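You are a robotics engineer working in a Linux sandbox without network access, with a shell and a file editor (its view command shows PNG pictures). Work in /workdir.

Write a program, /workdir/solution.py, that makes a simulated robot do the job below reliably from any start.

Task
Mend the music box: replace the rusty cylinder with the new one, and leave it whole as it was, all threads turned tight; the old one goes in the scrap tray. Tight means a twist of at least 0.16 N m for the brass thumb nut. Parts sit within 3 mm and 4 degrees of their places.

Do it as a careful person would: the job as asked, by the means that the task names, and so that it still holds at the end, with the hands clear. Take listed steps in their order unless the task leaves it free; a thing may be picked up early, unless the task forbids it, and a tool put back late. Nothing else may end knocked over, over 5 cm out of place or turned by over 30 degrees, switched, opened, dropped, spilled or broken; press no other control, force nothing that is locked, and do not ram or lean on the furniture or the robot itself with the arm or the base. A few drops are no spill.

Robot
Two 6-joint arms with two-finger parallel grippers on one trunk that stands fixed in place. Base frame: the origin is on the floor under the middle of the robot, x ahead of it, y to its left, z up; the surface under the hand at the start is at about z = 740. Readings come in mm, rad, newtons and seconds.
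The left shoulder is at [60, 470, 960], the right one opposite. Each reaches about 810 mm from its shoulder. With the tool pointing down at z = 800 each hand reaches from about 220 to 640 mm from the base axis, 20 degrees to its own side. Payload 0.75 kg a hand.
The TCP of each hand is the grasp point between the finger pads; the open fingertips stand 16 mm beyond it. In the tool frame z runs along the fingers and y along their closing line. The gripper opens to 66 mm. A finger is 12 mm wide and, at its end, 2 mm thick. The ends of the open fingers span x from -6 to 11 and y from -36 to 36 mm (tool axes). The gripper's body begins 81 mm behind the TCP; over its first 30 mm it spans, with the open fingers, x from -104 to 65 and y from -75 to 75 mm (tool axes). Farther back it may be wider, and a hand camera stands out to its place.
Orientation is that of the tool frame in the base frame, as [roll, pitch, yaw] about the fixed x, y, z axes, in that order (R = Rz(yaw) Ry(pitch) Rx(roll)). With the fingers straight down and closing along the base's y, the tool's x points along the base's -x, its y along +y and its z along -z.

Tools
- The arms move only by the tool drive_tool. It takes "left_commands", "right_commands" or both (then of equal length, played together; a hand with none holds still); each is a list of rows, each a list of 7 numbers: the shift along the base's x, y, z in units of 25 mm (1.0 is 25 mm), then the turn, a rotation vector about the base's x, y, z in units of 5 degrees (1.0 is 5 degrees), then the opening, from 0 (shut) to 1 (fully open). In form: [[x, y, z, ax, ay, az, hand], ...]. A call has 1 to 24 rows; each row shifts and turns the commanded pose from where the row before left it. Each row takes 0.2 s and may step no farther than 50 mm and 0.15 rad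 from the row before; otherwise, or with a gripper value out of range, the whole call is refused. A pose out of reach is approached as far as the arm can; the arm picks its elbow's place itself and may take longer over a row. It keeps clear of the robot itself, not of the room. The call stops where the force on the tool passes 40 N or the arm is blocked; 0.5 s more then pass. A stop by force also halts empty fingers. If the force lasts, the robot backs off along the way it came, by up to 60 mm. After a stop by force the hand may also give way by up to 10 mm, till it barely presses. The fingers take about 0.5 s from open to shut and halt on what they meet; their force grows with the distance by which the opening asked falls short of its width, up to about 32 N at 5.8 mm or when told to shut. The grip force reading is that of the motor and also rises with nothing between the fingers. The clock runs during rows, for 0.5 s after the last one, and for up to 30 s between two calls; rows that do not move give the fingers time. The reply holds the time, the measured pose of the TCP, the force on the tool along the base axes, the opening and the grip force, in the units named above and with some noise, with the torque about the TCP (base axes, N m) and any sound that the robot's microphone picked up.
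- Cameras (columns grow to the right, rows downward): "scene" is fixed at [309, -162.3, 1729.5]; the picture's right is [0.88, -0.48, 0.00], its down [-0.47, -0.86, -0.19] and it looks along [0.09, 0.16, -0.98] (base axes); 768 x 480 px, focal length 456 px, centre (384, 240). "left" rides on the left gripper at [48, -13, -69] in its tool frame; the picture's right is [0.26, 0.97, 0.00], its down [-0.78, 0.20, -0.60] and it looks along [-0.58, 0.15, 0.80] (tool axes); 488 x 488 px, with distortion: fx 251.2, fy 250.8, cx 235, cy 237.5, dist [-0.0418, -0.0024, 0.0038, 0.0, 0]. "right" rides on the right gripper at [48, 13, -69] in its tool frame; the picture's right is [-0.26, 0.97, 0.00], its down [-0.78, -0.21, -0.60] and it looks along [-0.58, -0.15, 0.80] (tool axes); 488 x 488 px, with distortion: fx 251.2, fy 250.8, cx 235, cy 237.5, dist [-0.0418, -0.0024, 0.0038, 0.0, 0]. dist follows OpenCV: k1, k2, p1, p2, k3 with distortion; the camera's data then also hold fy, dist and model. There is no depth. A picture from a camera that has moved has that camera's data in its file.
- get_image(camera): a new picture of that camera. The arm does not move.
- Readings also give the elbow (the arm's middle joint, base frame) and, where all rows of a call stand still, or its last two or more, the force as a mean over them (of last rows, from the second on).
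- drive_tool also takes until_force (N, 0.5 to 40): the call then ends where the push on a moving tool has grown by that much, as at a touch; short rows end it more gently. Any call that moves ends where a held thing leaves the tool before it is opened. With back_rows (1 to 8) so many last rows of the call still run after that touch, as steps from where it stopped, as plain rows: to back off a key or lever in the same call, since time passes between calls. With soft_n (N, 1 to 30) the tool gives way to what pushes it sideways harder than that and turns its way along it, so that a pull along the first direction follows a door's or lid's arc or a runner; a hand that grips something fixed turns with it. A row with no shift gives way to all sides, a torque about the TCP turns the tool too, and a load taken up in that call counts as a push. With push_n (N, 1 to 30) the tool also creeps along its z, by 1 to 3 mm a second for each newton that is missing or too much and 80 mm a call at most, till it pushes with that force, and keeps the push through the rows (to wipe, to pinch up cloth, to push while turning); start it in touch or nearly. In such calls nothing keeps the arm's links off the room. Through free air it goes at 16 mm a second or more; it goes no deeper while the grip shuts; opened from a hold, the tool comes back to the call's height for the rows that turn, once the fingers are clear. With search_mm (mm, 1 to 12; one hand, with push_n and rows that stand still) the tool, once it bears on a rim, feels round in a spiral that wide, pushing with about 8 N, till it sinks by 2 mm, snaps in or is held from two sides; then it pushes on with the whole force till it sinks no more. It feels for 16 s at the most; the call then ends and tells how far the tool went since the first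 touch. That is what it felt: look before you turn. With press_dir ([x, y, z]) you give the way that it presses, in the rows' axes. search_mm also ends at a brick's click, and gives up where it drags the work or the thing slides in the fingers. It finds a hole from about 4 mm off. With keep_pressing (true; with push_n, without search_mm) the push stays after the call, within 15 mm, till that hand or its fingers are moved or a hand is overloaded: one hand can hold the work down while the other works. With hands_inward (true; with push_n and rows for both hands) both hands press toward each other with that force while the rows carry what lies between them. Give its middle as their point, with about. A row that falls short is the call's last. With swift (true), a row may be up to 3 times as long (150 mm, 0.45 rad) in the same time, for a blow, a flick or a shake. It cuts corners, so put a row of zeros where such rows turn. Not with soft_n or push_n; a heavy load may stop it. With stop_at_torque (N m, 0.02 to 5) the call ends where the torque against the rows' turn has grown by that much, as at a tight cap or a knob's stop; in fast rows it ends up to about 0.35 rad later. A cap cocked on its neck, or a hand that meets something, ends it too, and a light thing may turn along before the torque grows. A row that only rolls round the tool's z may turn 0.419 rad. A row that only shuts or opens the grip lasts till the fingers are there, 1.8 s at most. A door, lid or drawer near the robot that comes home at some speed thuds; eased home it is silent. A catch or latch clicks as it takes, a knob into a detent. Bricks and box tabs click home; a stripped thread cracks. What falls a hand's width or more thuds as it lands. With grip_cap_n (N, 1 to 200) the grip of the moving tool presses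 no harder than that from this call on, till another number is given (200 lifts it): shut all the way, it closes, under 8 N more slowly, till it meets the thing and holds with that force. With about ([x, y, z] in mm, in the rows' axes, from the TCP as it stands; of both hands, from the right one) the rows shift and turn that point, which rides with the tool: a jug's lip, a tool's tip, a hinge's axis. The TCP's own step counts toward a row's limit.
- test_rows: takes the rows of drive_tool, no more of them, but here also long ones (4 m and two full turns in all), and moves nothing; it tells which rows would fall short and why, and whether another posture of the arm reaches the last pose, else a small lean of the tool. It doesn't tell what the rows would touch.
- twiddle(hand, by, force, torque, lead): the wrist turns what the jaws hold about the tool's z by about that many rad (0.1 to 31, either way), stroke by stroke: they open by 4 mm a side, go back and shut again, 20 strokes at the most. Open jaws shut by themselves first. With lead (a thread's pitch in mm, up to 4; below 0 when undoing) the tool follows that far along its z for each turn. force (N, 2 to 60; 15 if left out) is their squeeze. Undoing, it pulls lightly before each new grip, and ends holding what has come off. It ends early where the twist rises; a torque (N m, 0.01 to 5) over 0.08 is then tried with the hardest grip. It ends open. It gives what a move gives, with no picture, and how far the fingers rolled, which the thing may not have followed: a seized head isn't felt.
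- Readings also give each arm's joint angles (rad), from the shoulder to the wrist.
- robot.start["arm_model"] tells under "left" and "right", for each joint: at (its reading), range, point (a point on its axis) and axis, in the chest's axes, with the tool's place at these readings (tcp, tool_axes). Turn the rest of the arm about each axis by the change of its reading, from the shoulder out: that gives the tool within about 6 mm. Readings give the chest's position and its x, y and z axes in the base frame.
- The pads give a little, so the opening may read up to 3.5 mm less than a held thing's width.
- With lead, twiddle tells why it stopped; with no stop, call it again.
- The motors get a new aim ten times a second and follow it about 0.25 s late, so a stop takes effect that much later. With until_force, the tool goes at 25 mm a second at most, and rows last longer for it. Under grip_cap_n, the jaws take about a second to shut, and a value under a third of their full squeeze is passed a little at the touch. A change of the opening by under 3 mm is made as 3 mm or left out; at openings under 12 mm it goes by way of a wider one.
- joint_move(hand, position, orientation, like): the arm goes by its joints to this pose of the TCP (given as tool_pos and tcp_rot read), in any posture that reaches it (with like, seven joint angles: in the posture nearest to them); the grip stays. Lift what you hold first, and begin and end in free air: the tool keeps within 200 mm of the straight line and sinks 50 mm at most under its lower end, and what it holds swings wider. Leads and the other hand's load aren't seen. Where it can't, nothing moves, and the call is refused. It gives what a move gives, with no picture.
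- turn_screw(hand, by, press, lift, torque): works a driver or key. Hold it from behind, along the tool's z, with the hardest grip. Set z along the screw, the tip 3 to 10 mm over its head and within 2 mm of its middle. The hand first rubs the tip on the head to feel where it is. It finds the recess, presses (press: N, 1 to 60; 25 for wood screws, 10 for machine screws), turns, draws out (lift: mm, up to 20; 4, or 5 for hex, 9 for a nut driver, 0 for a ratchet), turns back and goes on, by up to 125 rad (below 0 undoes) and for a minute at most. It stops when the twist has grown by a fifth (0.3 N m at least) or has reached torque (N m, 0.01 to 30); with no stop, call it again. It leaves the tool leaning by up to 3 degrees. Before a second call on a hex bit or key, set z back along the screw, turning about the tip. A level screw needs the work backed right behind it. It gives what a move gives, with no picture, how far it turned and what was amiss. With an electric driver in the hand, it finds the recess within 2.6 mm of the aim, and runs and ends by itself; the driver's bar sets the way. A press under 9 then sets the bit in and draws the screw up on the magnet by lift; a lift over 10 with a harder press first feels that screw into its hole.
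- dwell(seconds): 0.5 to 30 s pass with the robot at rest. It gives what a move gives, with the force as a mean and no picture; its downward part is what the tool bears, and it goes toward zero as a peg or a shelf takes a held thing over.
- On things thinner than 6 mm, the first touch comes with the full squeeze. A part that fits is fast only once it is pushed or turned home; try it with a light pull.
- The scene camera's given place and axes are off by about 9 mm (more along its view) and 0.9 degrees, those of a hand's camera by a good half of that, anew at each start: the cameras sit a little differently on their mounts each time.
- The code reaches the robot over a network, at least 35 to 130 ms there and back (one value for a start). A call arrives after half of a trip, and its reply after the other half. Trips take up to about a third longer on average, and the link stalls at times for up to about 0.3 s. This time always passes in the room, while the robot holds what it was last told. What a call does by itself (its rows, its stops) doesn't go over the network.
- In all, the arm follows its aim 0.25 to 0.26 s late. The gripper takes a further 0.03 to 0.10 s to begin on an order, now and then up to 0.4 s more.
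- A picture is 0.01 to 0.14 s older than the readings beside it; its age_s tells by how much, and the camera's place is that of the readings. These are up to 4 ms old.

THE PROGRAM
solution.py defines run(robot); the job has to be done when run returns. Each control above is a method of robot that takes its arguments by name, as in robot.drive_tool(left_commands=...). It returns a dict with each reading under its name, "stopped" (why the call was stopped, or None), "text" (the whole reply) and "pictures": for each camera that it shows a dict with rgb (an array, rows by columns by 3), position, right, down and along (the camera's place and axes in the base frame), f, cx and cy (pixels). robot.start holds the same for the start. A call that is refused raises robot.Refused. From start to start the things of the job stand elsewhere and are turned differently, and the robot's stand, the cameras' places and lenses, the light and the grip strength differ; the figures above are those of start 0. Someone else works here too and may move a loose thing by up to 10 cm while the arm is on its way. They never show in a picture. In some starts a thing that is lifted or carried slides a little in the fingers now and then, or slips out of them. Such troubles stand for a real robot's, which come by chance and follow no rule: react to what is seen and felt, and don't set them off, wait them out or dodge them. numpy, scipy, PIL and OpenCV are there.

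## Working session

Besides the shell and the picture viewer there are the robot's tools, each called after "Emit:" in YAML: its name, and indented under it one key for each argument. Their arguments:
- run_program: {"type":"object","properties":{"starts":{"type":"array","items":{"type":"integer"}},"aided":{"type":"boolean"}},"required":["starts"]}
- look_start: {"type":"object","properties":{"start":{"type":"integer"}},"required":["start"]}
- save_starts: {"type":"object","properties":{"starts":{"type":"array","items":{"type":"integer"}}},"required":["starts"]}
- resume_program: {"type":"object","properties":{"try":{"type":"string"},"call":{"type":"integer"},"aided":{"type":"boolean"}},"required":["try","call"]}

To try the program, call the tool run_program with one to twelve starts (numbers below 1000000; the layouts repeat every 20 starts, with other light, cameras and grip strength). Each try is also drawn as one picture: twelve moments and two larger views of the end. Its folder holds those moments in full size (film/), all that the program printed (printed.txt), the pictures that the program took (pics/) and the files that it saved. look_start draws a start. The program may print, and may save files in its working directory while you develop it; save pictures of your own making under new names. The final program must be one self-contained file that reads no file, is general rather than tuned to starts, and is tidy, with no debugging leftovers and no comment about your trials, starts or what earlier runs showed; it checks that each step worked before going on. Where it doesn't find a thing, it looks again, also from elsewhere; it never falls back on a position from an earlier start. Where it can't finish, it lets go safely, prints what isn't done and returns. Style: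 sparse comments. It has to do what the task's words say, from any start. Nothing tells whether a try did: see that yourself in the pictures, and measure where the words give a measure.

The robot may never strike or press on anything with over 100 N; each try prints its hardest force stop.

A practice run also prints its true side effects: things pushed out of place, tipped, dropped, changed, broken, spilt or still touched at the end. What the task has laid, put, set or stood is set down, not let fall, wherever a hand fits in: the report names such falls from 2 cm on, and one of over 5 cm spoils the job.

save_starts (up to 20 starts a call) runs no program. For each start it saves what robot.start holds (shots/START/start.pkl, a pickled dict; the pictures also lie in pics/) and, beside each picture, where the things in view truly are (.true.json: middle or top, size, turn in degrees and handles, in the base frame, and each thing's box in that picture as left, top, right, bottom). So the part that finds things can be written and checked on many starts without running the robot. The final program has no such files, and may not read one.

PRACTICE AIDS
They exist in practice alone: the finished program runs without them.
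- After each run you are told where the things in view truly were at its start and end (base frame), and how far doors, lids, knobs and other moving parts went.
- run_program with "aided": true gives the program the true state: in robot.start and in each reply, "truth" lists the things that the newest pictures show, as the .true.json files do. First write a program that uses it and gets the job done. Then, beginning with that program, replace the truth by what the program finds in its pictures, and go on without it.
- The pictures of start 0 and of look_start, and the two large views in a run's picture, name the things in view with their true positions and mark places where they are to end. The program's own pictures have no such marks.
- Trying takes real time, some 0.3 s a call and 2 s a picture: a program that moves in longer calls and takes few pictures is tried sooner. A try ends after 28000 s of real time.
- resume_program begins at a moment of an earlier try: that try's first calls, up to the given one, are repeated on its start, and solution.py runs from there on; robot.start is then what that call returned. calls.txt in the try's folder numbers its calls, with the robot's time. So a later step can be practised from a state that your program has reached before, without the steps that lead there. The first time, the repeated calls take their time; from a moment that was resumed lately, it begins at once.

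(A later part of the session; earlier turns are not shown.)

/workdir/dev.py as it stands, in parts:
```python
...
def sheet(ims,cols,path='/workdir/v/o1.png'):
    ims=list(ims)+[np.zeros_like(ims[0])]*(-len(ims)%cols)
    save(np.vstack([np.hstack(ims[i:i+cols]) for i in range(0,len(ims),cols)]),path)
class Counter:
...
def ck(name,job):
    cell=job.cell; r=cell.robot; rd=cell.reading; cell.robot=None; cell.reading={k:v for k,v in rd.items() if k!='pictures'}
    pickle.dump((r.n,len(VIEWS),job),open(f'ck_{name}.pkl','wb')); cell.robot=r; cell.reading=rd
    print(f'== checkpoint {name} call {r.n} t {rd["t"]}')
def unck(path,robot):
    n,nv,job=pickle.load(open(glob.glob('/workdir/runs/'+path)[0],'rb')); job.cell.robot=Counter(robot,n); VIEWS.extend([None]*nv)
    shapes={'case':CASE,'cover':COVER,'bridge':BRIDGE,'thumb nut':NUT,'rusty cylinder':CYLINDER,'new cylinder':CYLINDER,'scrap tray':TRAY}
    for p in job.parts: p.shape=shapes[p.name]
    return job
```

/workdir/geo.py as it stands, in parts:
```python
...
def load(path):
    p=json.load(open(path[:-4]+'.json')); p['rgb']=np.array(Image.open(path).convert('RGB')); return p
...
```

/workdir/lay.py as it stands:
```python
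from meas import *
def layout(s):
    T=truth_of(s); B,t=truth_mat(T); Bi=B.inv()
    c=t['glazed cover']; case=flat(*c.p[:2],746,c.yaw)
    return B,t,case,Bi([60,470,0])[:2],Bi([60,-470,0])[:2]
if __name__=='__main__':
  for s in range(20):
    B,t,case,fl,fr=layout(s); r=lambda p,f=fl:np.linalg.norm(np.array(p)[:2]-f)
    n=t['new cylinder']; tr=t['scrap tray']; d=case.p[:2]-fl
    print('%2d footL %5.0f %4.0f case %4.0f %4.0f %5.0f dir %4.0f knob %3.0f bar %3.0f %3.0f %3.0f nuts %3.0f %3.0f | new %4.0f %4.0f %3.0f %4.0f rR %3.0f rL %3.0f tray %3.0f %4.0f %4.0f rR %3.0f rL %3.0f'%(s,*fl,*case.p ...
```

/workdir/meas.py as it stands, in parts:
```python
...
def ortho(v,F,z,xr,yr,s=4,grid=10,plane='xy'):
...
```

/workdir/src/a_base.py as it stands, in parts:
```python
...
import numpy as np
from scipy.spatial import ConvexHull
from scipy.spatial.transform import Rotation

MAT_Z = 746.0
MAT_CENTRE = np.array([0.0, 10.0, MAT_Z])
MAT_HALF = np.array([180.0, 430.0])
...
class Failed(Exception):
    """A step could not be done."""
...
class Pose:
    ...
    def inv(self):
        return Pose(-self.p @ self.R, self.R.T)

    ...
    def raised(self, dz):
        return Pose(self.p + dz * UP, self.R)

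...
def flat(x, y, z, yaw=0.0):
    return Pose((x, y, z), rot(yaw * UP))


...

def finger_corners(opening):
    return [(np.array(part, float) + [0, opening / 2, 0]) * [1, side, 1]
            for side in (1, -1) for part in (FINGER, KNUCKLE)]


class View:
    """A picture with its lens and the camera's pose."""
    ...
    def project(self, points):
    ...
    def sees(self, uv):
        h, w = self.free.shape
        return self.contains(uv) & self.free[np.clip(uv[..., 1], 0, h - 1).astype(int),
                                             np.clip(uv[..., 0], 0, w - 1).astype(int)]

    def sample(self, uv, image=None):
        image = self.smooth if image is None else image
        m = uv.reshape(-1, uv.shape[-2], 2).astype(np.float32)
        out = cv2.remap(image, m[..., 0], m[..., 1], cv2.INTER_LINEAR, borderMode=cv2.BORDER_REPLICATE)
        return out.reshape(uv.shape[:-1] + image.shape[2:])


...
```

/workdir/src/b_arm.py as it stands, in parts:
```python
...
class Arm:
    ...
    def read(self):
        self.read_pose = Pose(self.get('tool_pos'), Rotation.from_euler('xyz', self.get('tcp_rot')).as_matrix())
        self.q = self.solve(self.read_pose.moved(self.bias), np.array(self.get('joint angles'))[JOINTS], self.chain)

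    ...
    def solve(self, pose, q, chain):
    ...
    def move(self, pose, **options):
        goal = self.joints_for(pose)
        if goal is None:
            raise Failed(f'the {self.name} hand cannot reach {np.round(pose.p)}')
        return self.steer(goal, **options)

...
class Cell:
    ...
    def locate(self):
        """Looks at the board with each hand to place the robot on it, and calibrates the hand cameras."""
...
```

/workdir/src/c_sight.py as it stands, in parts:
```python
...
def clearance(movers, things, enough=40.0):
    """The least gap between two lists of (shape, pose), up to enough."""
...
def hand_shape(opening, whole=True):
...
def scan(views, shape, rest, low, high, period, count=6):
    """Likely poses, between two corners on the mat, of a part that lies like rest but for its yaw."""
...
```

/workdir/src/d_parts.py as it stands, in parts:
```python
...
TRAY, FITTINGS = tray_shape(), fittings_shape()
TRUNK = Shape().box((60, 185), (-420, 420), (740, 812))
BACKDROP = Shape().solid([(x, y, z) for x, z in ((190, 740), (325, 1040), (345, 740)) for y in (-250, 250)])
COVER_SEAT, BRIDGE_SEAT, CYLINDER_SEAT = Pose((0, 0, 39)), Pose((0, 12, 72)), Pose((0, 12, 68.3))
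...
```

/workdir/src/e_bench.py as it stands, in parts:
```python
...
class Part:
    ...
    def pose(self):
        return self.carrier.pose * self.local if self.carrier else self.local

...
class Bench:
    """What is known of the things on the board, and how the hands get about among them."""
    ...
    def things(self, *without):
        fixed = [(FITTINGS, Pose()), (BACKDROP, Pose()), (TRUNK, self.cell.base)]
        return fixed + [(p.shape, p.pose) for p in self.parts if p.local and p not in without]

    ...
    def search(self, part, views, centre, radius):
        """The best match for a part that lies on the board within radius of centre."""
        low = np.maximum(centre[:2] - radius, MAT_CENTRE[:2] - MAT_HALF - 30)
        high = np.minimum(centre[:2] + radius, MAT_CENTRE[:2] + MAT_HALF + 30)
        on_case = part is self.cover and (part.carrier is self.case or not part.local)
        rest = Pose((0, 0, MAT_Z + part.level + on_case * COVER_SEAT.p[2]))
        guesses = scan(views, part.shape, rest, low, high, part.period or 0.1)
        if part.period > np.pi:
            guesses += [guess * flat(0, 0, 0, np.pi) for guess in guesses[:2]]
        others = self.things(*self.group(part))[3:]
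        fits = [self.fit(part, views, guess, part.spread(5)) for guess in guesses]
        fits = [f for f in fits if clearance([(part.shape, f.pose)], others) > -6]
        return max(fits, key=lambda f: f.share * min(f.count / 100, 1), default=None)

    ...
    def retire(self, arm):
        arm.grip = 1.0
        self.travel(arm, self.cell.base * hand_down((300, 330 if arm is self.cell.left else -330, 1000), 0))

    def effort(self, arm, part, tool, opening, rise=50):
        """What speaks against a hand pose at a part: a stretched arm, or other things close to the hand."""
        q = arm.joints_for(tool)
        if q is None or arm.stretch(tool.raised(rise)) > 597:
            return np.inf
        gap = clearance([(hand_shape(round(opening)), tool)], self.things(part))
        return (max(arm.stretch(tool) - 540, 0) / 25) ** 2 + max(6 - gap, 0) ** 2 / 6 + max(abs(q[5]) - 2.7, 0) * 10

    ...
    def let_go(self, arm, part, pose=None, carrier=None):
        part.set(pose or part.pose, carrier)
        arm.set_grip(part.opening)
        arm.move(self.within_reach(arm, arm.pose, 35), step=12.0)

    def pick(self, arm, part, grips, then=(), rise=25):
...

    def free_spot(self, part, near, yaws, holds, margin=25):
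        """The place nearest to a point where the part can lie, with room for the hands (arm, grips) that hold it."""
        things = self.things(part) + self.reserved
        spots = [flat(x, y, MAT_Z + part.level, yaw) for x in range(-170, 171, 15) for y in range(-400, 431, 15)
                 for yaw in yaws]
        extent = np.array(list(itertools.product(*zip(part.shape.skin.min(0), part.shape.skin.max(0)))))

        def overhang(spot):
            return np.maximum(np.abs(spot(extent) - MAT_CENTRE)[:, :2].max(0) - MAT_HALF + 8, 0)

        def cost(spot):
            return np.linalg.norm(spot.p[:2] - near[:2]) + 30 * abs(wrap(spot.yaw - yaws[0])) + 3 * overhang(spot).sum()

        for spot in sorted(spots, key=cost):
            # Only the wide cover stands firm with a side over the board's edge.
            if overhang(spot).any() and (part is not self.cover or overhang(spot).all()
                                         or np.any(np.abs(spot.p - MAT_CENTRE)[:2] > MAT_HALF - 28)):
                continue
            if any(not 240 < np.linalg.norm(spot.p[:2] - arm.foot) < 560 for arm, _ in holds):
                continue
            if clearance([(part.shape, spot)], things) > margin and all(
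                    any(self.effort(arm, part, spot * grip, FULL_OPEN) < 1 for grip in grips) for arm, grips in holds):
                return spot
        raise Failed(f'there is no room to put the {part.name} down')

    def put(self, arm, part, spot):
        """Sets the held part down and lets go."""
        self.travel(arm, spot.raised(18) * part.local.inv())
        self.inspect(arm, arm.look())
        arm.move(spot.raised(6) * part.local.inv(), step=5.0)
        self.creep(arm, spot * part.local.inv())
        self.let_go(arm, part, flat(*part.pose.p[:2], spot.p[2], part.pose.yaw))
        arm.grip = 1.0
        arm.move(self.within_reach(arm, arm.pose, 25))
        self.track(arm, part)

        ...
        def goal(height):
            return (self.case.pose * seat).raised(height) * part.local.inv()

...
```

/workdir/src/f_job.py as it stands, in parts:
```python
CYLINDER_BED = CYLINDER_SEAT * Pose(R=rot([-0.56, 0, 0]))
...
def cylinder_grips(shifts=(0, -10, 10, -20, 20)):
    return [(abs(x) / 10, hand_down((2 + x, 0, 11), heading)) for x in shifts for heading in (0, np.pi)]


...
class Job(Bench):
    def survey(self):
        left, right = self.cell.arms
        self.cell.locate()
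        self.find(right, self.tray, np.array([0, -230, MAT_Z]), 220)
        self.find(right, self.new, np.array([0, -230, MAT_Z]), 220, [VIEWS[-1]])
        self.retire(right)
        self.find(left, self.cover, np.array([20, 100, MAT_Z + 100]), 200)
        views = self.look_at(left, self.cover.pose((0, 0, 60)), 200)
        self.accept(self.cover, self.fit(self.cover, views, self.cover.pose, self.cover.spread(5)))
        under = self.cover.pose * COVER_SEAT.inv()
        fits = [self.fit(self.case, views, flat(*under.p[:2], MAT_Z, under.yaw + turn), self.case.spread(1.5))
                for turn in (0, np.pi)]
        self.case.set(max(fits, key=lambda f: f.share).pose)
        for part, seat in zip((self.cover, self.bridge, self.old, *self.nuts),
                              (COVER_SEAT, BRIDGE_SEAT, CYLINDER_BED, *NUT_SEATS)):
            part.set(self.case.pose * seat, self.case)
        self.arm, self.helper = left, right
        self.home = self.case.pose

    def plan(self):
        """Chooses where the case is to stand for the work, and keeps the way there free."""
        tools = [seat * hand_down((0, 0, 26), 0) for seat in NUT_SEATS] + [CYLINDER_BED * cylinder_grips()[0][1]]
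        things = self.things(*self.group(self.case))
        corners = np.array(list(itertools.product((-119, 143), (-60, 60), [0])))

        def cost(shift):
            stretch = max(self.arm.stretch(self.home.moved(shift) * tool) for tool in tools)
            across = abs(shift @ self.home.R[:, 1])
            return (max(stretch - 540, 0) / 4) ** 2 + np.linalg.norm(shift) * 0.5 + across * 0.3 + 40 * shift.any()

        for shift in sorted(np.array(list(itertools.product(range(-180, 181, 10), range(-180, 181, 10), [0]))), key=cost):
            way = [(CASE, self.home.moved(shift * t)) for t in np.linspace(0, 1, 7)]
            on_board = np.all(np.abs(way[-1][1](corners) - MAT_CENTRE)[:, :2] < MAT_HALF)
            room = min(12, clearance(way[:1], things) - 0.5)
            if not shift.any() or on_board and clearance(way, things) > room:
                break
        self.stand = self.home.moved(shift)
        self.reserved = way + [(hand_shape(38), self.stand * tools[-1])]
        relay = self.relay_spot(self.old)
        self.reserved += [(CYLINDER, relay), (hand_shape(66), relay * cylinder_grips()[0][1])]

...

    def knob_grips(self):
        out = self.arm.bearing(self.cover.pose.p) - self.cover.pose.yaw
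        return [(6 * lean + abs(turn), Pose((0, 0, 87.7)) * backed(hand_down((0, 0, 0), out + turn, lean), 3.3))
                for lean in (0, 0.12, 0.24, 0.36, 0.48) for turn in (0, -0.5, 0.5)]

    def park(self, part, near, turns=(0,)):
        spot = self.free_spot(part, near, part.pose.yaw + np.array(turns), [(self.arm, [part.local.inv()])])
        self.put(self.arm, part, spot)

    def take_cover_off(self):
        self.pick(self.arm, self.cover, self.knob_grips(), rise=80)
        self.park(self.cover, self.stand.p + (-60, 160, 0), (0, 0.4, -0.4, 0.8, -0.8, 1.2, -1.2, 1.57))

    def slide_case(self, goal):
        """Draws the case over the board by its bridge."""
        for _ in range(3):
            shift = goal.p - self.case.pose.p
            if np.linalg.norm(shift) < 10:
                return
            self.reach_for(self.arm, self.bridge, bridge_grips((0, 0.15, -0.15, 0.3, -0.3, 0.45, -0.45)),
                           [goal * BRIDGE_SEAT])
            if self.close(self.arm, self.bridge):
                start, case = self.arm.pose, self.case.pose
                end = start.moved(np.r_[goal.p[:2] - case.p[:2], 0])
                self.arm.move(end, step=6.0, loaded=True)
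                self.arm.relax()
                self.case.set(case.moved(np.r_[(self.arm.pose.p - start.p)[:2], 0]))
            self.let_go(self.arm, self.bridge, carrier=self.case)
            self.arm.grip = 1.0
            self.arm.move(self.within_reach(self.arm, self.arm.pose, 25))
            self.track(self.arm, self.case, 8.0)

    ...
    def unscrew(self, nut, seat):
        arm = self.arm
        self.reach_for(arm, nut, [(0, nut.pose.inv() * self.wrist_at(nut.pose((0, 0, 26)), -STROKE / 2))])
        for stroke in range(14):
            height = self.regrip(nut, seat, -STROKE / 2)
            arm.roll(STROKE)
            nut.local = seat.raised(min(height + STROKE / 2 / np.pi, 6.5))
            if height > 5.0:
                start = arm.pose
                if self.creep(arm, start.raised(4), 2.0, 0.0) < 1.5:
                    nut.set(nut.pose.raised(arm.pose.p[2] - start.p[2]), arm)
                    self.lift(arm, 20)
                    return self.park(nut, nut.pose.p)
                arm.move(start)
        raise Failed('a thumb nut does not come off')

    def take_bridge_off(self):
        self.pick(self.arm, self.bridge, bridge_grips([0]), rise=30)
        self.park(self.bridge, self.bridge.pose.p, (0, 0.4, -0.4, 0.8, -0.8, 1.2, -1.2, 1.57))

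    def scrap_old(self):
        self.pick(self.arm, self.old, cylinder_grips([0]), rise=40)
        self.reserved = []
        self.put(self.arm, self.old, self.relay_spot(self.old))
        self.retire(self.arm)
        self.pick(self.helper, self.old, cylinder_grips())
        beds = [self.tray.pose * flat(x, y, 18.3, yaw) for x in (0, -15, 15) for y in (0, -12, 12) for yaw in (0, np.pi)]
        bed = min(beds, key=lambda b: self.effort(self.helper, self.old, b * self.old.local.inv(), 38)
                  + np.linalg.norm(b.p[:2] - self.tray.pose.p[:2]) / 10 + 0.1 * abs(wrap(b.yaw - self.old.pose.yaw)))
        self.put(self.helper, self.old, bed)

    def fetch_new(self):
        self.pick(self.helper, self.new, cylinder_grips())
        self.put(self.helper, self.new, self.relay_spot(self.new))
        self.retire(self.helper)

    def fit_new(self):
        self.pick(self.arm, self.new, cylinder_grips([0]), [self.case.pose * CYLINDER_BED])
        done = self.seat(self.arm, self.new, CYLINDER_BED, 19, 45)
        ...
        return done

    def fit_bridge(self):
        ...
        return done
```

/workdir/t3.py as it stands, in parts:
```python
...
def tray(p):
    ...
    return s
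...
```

```bash
cd /workdir; cat > dry.py <<'E'
"""kinematic dry run of the planning on all layouts"""
import sys,io,contextlib,time
import dev
from lay import *
class R:
    def __init__(s,st): s.start=st; s.n=0
def fake_follow(self,path,loaded=False,**k):
    for P in path:
        self.q=self.solve(P,self.q+DROOP,self.chain)-DROOP; TR.append((self.name,self.pose.p))
    return None
def fake_steer(self,goal,**k):
    a=self.pose; self.q=goal.copy(); TR.append((self.name,a.p,self.pose.p)); return None
Arm.steer=fake_steer; Arm.relax=lambda s:None; Arm.settle=lambda s,p,*a,**k: s.move(p)
def fake_roll(s,a,**k): s.q[5]+=a
Arm.roll=fake_roll
def fake_grip(s,w,**k): s.grip=w/66
Arm.set_grip=fake_grip; Arm.rest=lambda s,*a,**k:None
Arm.opening=property(lambda s:s.grip*66 if s.grip else 25.)
Arm.look=lambda s,*a:None
Bench.track=lambda s,*a,**k:0; Bench.inspect=lambda s,*a:None; Bench.feel=lambda s,*a:None
def fake_close(s,arm,part): arm.grip=0; return True
Bench.close=fake_close
def fake_creep(s,arm,goal,*a,**k): arm.move(goal); return 0
Bench.creep=fake_creep
Bench.fit=lambda s,*a,**k:None
Job.nut_height=lambda s,*a:6.
def setup(s,jit=None):
    B,t,case,fl,fr=layout(s); st=pickle.load(open(f'/workdir/shots/{s}/start.pkl','rb'))
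    j=Job(R(st)); j.cell.base=B.inv()
    j.arm,j.helper=j.cell.arms
    n=t['new cylinder']; tr=t['scrap tray']; tr=flat(*tr.p[:2],746,tr.yaw)
    if jit: case,n,tr=jit(j,case,n,tr)
    j.case.set(case); j.home=case; j.new.set(n); j.tray.set(tr)
    for part, seat in zip((j.cover, j.bridge, j.old, *j.nuts),(COVER_SEAT, BRIDGE_SEAT, CYLINDER_BED, *NUT_SEATS)): part.set(case * seat, j.case)
    return j
def draw(j,im,col,parts=None):
    px=lambda P:np.round(np.c_[(560-P[:,1])*.36,(250-P[:,0])*.36]).astype(np.int32)
    for sh,po in parts:
        if sh is FITTINGS:
            for q in px(sh.skin): im[q[1],q[0]]=col
        else: cv2.polylines(im,[cv2.convexHull(px(po(sh.skin)))],True,col)
    return px
TR=[]
def one(s,jit=None):
    j=setup(s,jit); TR.clear(); im=np.zeros((190,370,3),np.uint8); msg='ok'; t0=time.time()
    px=draw(j,im,(110,110,110),j.things()); cv2.polylines(im,[px(np.array([[-180,-420],[180,-420],[180,440],[-180,440]]))],True,(60,60,255))
    def snap(col,*ps): draw(j,im,col,[(p.shape,p.pose) for p in ps])
    try:
        with contextlib.redirect_stdout(io.StringIO()):
            j.retire(j.helper); j.plan(); draw(j,im,(0,90,0),j.reserved[6:])
            j.take_cover_off(); snap((255,120,0),j.cover)
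            j.slide_case(j.stand); snap((255,255,255),j.case)
            for nut,seat in zip(j.nuts,NUT_SEATS): j.unscrew(nut,seat); snap((255,255,0),nut)
            j.take_bridge_off(); snap((0,255,255),j.bridge)
            j.scrap_old(); snap((255,0,0),j.old)
            j.fetch_new(); snap((255,255,0),j.new)
            j.fit_new(); j.fit_bridge()
            if hasattr(j,'screw_on'):
                Job.run_down=lambda s,nut,seat:s.let_go(s.arm,nut,s.case.pose*seat,s.case)
                for nut,seat in zip(j.nuts,NUT_SEATS): j.screw_on(nut,seat)
                j.slide_case(j.home); j.fit_cover(); j.retire(j.arm)
    except Failed as e: msg=str(e)
    cv2.putText(im,f'{s} {msg}',(2,10),0,.35,(255,255,0))
    print(s,msg,'shift',getattr(j,'stand',j.home).p[:2]-j.home.p[:2],'%.0fs'%(time.time()-t0),flush=True)
    return im
if __name__=='__main__':
    S=[int(a) for a in sys.argv[1:]] or range(20)
    sheet([one(s) for s in S],4)
E
python3 dry.py
```

```text
0 there is no room to put the rusty cylinder down shift [-20. 110.] 2s
1 there is no room to put the rusty cylinder down shift [-20.  80.] 2s
2 there is no room to put the rusty cylinder down shift [-70. 100.] 2s
3 there is no room to put the bridge down shift [-30.  50.] 29s
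4 there is no room to put the thumb nut down shift [0. 0.] 12s
5 there is no room to put the rusty cylinder down shift [0. 0.] 3s
6 there is no room to put the rusty cylinder down shift [-50.  40.] 2s
7 there is no room to put the rusty cylinder down shift [-30.  80.] 2s
8 there is no room to put the rusty cylinder down shift [-70.  80.] 1s
9 there is no room to put the rusty cylinder down shift [-60. 170.] 2s
10 there is no room to put the rusty cylinder down shift [0. 0.] 2s
11 there is no room to put the rusty cylinder down shift [-40. 100.] 2s
12 there is no room to put the thumb nut down shift [0. 0.] 13s
13 ok shift [0. 0.] 40s
14 there is no room to put the thumb nut down shift [-20.  50.] 12s
15 there is no room to put the rusty cylinder down shift [-50.  40.] 1s
16 there is no room to put the rusty cylinder down shift [-80. 160.] 2s
17 there is no room to put the rusty cylinder down shift [  0. 120.] 2s
18 there is no room to put the cover down shift [-60. 120.] 41s
19 there is no room to put the cover down shift [-70.  70.] 44s
```

View /workdir/v/o1.png

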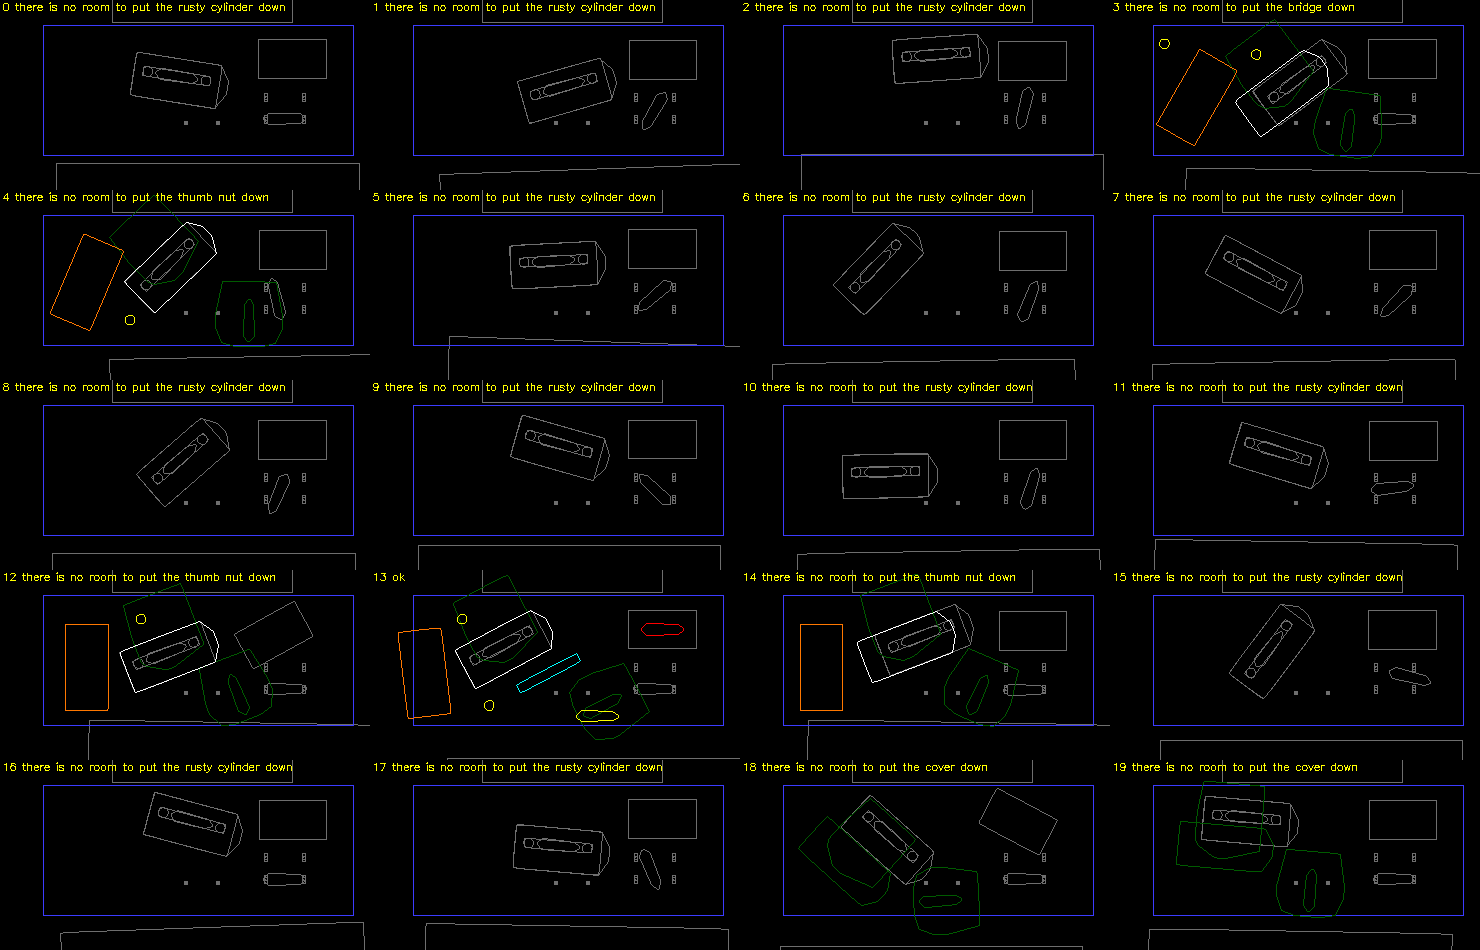

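```bash
cd /workdir; cat > t3.py <<'E'
from lay import *
ims=[]
for s in range(20):
    B,t,case,fl,fr=layout(s); st=pickle.load(open(f'/workdir/shots/{s}/start.pkl','rb'))
    v=View(st['pictures']['scene']); 
    im=ortho(v,B*flat(0,0,0,-np.pi/2),740,(-900,0),(-300,450),s=.33,grid=200); ims.append(im[:247,:297])
sheet(ims,5)
E
python3 t3.py
```

```text
(no output)
```

View /workdir/v/o1.png

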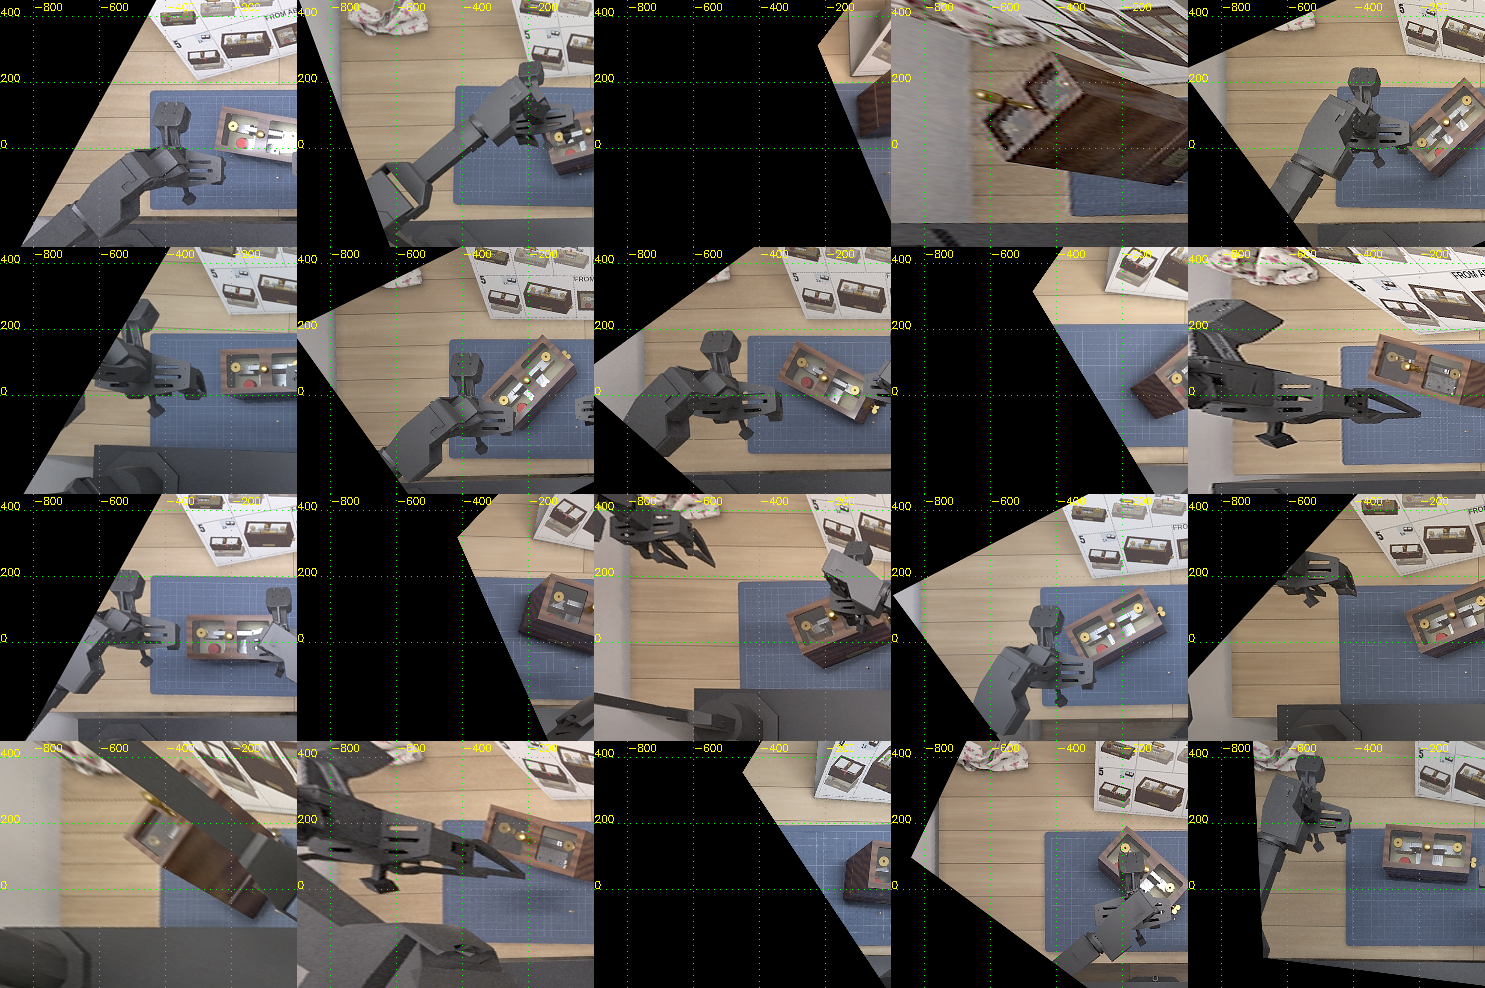

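```bash
cd /workdir; python3 - <<'E'
p='src/a_base.py'; s=open(p).read()
s=s.replace("from scipy.spatial import ConvexHull","from scipy.spatial import ConvexHull, cKDTree")
s=s.replace("MAT_Z = 746.0\n","TABLE_Z, MAT_Z = 740.0, 746.0\n")
s=s.replace('''def finger_corners(opening):''','''def off_mat(points):
    """How far points lie outside the board's border; below zero on the board."""
    return (np.abs(np.asarray(points)[..., :2] - MAT_CENTRE[:2]) - MAT_HALF).max(-1)


def ground(point):
    return TABLE_Z if off_mat(point) > 0 else MAT_Z


def finger_corners(opening):''')
open(p,'w').write(s)

p='src/d_parts.py'; s=open(p).read()
s=s.replace("(-420, 420), (740, 812)","(-640, 640), (740, 812)")
s=s.replace("for y in (-250, 250)])","for y in (-270, 270)])")
open(p,'w').write(s)

p='src/e_bench.py'; s=open(p).read()
a=s.index("    def free_spot("); b=s.index("    def put(")
s=s[:a]+'''    def bare(self, points):
        """Whether the first pictures show plain table at these points."""
        seen = plain = 0
        for view in self.overviews:
            uv = view.project(points)
            colour, shown = view.sample(uv), view.sees(uv)
            seen += shown.sum()
            plain += (shown & (colour[:, 0] > 1.15 * colour[:, 2]) & (colour[:, 1] > colour[:, 2])).sum()
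        return seen > len(points) / 2 and plain > 0.93 * seen

    def free_spot(self, part, near, turns, holds, keep_free=()):
        """A roomy place near a point where the part can lie, and where each (arm, grips) can get at it."""
        things, skin = self.things(part) + list(keep_free), part.shape.skin
        taken = np.vstack([pose(shape.skin) for shape, pose in things])
        taken = cKDTree(taken[taken[:, 2] < MAT_Z + part.level + skin[:, 2].max() + 12, :2])
        outline = skin[::len(skin) // 40]
        ranked = []
        for x, y, turn in itertools.product(range(-170, 171, 12), range(-400, 600, 12), turns):
            if all(230 < np.hypot(*(arm.foot - (x, y))) < 570 for arm, _ in holds):
                spot = flat(x, y, ground((x, y)) + part.level, part.pose.yaw + turn)
                out = off_mat(spot(outline))
                if out.max() < -10 or (part is self.cover and out.min() > 12):
                    room = taken.query(spot(outline)[:, :2], distance_upper_bound=40)[0].min()
                    cost = np.hypot(*(near[:2] - (x, y))) + 30 * abs(turn) + 0.3 * max(40 - room, 0) ** 2
                    ranked += [(cost, spot)] if room > 8 else []
        best = (np.inf, None)
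        for cost, spot in sorted(ranked, key=lambda item: item[0]):
            if cost < best[0] and clearance([(part.shape, spot)], things) > 6 and (
                    off_mat(spot.p) < 0 or self.bare(spot(outline * (1.1, 1.1, 0)))):
                for arm, grips in holds:
                    cost += 40 * min(self.effort(arm, part, spot * grip, part.opening + 14) for grip in grips)
                best = min(best, (cost, spot), key=lambda item: item[0])
        if best[1] is None:
            raise Failed(f'there is no room to put the {part.name} down')
        return best[1]

'''+s[b:]
s=s.replace("        self.reserved = []\n","        self.overviews = []\n")
a=s.index("        low = np.maximum(centre[:2] - radius"); b=s.index("        if part.period > np.pi:")
s=s[:a]+'''        on_case = part is self.cover and (part.carrier is self.case or not part.local)
        level = part.level + on_case * COVER_SEAT.p[2]
        rest = Pose((0, 0, ground(centre) + level))
        guesses = scan(views, part.shape, rest, centre[:2] - radius, centre[:2] + radius, part.period or 0.1)
        guesses = [guess.raised(ground(guess.p) - ground(centre)) for guess in guesses]
'''+s[b:]
open(p,'w').write(s)

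p='src/f_job.py'; s=open(p).read()
s=s.replace("        self.cell.locate()\n","        self.overviews = self.cell.locate()\n")
s=s.replace("on_board = np.all(np.abs(way[-1][1](corners) - MAT_CENTRE)[:, :2] < MAT_HALF)","on_board = off_mat(way[-1][1](corners)).max() < 0")
a=s.index("        self.reserved = way + ["); b=s.index("    def knob_grips")
s=s[:a]+'''        self.way = way

    def relay_spot(self, part):
        """A place for a cylinder that both hands reach."""
        holds = [(arm, [grip for _, grip in cylinder_grips([0])]) for arm in self.cell.arms]
        near = (self.arm.foot + self.helper.foot) / 2 + (200, 0)
        return self.free_spot(part, near, np.pi / 8 * np.arange(-3, 5), holds)

'''+s[b:]
a=s.index("    def park("); b=s.index("    def slide_case")
s=s[:a]+'''    def park(self, part, near, keep_free=()):
        """Puts a part aside, out of the way of the work to come."""
        at_cylinder = self.stand * CYLINDER_BED * cylinder_grips()[0][1]
        keep_free = [*keep_free, (hand_shape(50), at_cylinder)]
        turns = 0.4 * np.arange(-4, 5) if part.period else [0]
        self.put(self.arm, part, self.free_spot(part, near, turns, [(self.arm, [part.local.inv()])], keep_free))

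    def take_cover_off(self):
        self.pick(self.arm, self.cover, self.knob_grips(), rise=80)
        self.park(self.cover, np.array([20, MAT_CENTRE[1] + MAT_HALF[1] + 70]), self.way)

'''+s[b:]
s=s.replace("return self.park(nut, nut.pose.p)","return self.park(nut, nut.pose.p + (0, 140, 0))")
s=s.replace("self.park(self.bridge, self.bridge.pose.p, (0, 0.4, -0.4, 0.8, -0.8, 1.2, -1.2, 1.57))","self.park(self.bridge, self.bridge.pose.p + (0, 140, 0))")
s=s.replace("        self.reserved = []\n","")
open(p,'w').write(s)
E
sed -i 's/draw(j,im,(0,90,0),j.reserved\[6:\])/None/; s/(560-P\[:,1\])\*.36,(250-P\[:,0\])\*.36/(640-P[:,1])*.34,(250-P[:,0])*.34/; s/np.zeros((190,370,3)/np.zeros((170,370,3)/' dry.py; sed -i 's/^Bench.fit=lambda.*/Bench.fit=lambda s,*a,**k:None; Bench.bare=lambda s,*a:True/' dry.py; python3 dry.py
```

```text
0 ok shift [-20. 110.] 17s
1 ok shift [-20.  80.] 16s
2 ok shift [-70. 100.] 17s
3 ok shift [-30.  50.] 16s
4 ok shift [0. 0.] 17s
5 ok shift [0. 0.] 16s
6 ok shift [-50.  40.] 14s
7 ok shift [-30.  80.] 16s
8 ok shift [-70.  80.] 15s
9 ok shift [-60. 170.] 16s
10 ok shift [0. 0.] 15s
11 ok shift [-40. 100.] 16s
12 ok shift [0. 0.] 16s
13 ok shift [0. 0.] 14s
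14 ok shift [-20.  50.] 15s
15 ok shift [-50.  40.] 16s
16 ok shift [-80. 160.] 17s
17 ok shift [  0. 120.] 16s
18 ok shift [-60. 120.] 14s
19 ok shift [-70.  70.] 14s
```

View /workdir/v/o1.png

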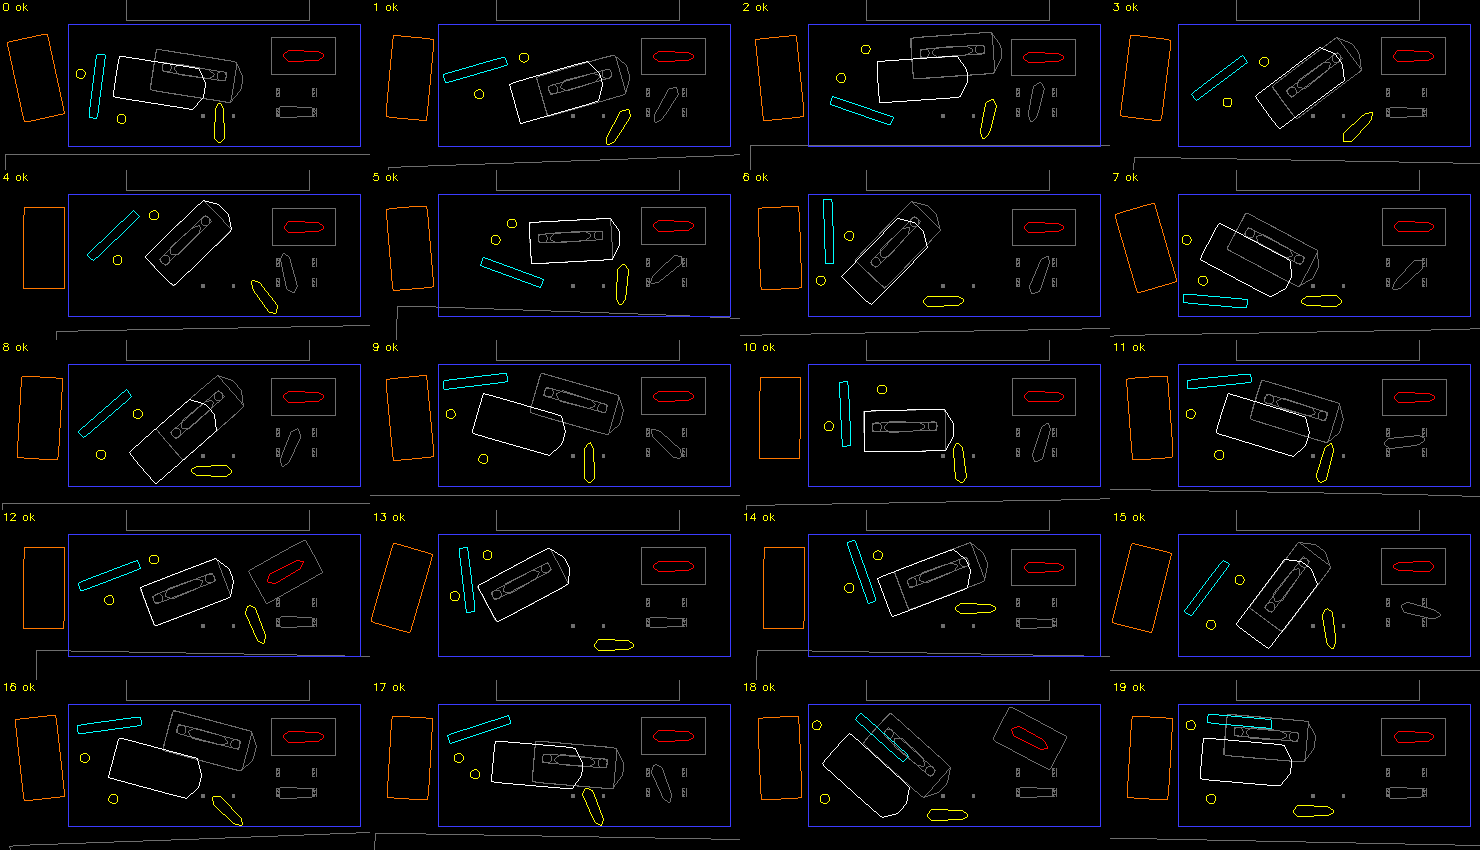

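```bash
cd /workdir; python3 - <<'E'
p='src/e_bench.py'; s=open(p).read()
s=s.replace('''                    room = taken.query(spot(outline)[:, :2], distance_upper_bound=40)[0].min()
''','''                    room = min(taken.query(spot(outline)[:, :2], distance_upper_bound=40)[0].min(),
                               np.abs(out).min() + 18)
''')
open(p,'w').write(s)
E
cat > solution.py <<'E'
import sys; sys.path.insert(0,'/workdir')
from dev import *
def run(robot):
    j=Job(Counter(robot))
    j.survey(); j.plan(); print('shift',j.stand.p-j.home.p); ck('survey',j)
    j.take_cover_off(); ck('open',j)
    j.slide_case(j.stand); ck('slid',j)
    j.unscrew(j.nuts[0],NUT_SEATS[0]); ck('nut0',j)
E
```

```text
(no output)
```

Emit:
run_program:
  starts: [118]
  aided: true

```text
start 118: the program ran to its end; ended at 251 s after 190 calls; force stops 0; side effects: none; picture: runs/015_start118/film.png
truly, at the start (base frame, mm): walnut music box case middle [474.0, 114.0, 788.0], turned -132.0 degrees; new cylinder middle [372.0, -260.0, 767.0], turned -90.0 degrees; steel bridge middle [489.0, 113.0, 830.0], turned -132.0 degrees; glazed cover middle [481.0, 121.0, 832.0], turned -132.0 degrees; brass thumb nut middle [544.0, 175.0, 836.0], turned -132.0 degrees; brass thumb nut middle [435.0, 52.0, 836.0], turned -132.0 degrees; rusty cylinder middle [489.0, 114.0, 815.0], turned -132.0 degrees; scrap tray top [531.0, -241.0, 750.0], turned -118.0 degrees; blue craft board middle [451.0, -20.0, 755.0], turned -90.0 degrees; scrap tray middle [531.0, -241.0, 759.0], turned -118.0 degrees; music box leaflet middle [769.0, 45.0, 873.0], turned -95.0 degrees
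truly, at the end (base frame, mm): walnut music box case middle [399.0, 208.0, 788.0], turned -134.0 degrees; new cylinder middle [372.0, -260.0, 767.0], turned -90.0 degrees; steel bridge middle [415.0, 207.0, 830.0], turned -134.0 degrees; glazed cover middle [471.0, 494.0, 787.0], turned -177.0 degrees; brass thumb nut middle [519.0, 373.0, 759.0], turned 125.0 degrees; brass thumb nut middle [358.0, 149.0, 836.0], turned -134.0 degrees; rusty cylinder middle [415.0, 207.0, 815.0], turned -135.0 degrees; scrap tray top [531.0, -241.0, 750.0], turned -118.0 degrees; scrap tray middle [531.0, -241.0, 759.0], turned -118.0 degrees; napkin middle [849.0, 585.0, 765.0], its own corners [[880.0, 677.0, 742.0], [827.0, 619.0, 750.0], [868.0, 468.0, 740.0], [919.0, 494.0, 788.0]], 18% lying open; music box leaflet middle [769.0, 45.0, 873.0], turned -95.0 degrees; blue craft board middle [451.0, -20.0, 755.0], turned -90.0 degrees
.1  296.2  855.0 tilt 0.3 q5 -2.73 op 44.5 F   0.8  -0.1   0.0 Tz  0.02 
 < settle True [-0.42  0.24  0.8  -0.28 -0.11  4.99]
  c170 t227 l n1 p   24.4  295.7  855.2 tilt 0.2 q5 -2.74 op 25.0 F  -0.7   0.6   0.0 Tz  0.03 
  c171 t231 l n14 p   24.2  294.7  855.9 tilt 0.2 q5  2.55 op 25.0 F  -0.4   0.8   0.7 Tz  0.00 
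 > creep l [ 24.2 294.7 859.9]  
  c172 t232 l n1 p   23.6  295.0  858.1 tilt 0.4 q5  2.56 op 25.0 F   0.8   0.4  -1.5 Tz -0.03 
  c173 t232 l n1 p   23.4  295.0  856.8 tilt 0.4 q5  2.56 op 25.0 F   5.9  -3.0  -0.6 Tz -0.02 
  c174 t233 l n1 p   24.1  294.7  859.7 tilt 0.3 q5  2.55 op 25.0 F  -2.7   1.6  -0.8 Tz -0.01 
 < creep left 0.2
 > lift l 
  c175 t236 l n8 p   24.2  295.0  874.5 tilt 0.5 q5  2.56 op 25.0 F   0.1   0.4  -2.7 Tz  0.06 
  c176 t236 l n1 p   24.6  294.9  879.9 tilt 0.3 q5  2.55 op 25.0 F   0.6  -0.3  -3.2 Tz  0.01 
 > put l thumb nut [ 70. 404. 746.]
 > travel l [ 70.4 402.3 789.6]
  c177 t239 l n8 p   71.4  401.7  881.3 tilt 0.1 q5  2.30 op 25.0 F  -3.7   0.6  -1.0 Tz  0.02 
  c178 t241 l n7 p   68.9  401.3  788.0 tilt 0.3 q5  2.29 op 25.0 F   0.7   0.0   0.8 Tz  0.03 
  look v27 grid 2415 0.91 [-0.55 -1.2  -0.03  0.59 -0.21  0.04]
   fit v27 thumb nu s2.0 share 0.59 n 158 d   0.2  -0.8  -0.6 |  -0.2  -0.7  -0.0
  c180 t243 l n5 p   70.9  404.0  780.3 tilt 0.6 q5  2.29 op 25.0 F  -3.9   0.8  -0.6 Tz  0.00 
 > creep l [ 70.6 403.  772.1]
  c181 t244 l n1 p   70.3  402.2  778.6 tilt 0.6 q5  2.29 op 25.0 F  -3.4   0.1   0.2 Tz -0.01 
  c182 t244 l n1 p   70.8  404.4  774.6 tilt 0.8 q5  2.29 op 25.0 F  -2.3   0.5   0.7 Tz  0.05 
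  c183 t245 l n1 p   70.3  400.8  772.6 tilt 0.7 q5  2.29 op 25.0 F  -1.9   1.5   1.9 Tz -0.02 
  c184 t246 l n1 p   70.6  401.0  772.6 tilt 0.6 q5  2.27 op 25.0 F  -4.3   0.7   5.2 Tz  0.03 
  c185 t247 l n1 p   71.7  401.8  772.3 tilt 0.5 q5  2.30 op 25.0 F  -2.0  -2.2  13.7 Tz -0.01 
  c186 t248 l n1 p   71.6  401.9  772.3 tilt 0.6 q5  2.30 op 25.0 F   0.8  -2.1  11.3 Tz  0.02 
 < creep left 0.1
 > let_go l thumb nut [ 71.2 403.  746. ]
  c187 t249 l n1 p   71.6  408.0  770.7 tilt 0.8 q5  2.30 op 44.1 F   0.3   0.5   0.4 Tz  0.02 
  c188 t250 l n5 p   72.5  407.0  804.5 tilt 1.2 q5  2.30 op 44.1 F   0.3   0.7  -2.4 Tz -0.02 
  c189 t251 l n2 p   73.6  406.6  829.4 tilt 0.9 q5  2.29 op 66.1 F   0.7  -0.2  -2.5 Tz -0.01 
  look v28 grid 2281 0.96 [ 0.37 -1.42 -0.08  0.54  0.26 -0.05]
   fit v28 thumb nu s4.0 share 0.60 n 169 d  -0.7  -0.2   0.3 |   0.0   0.0   0.0
== checkpoint nut0 call 190 t 251.3
```

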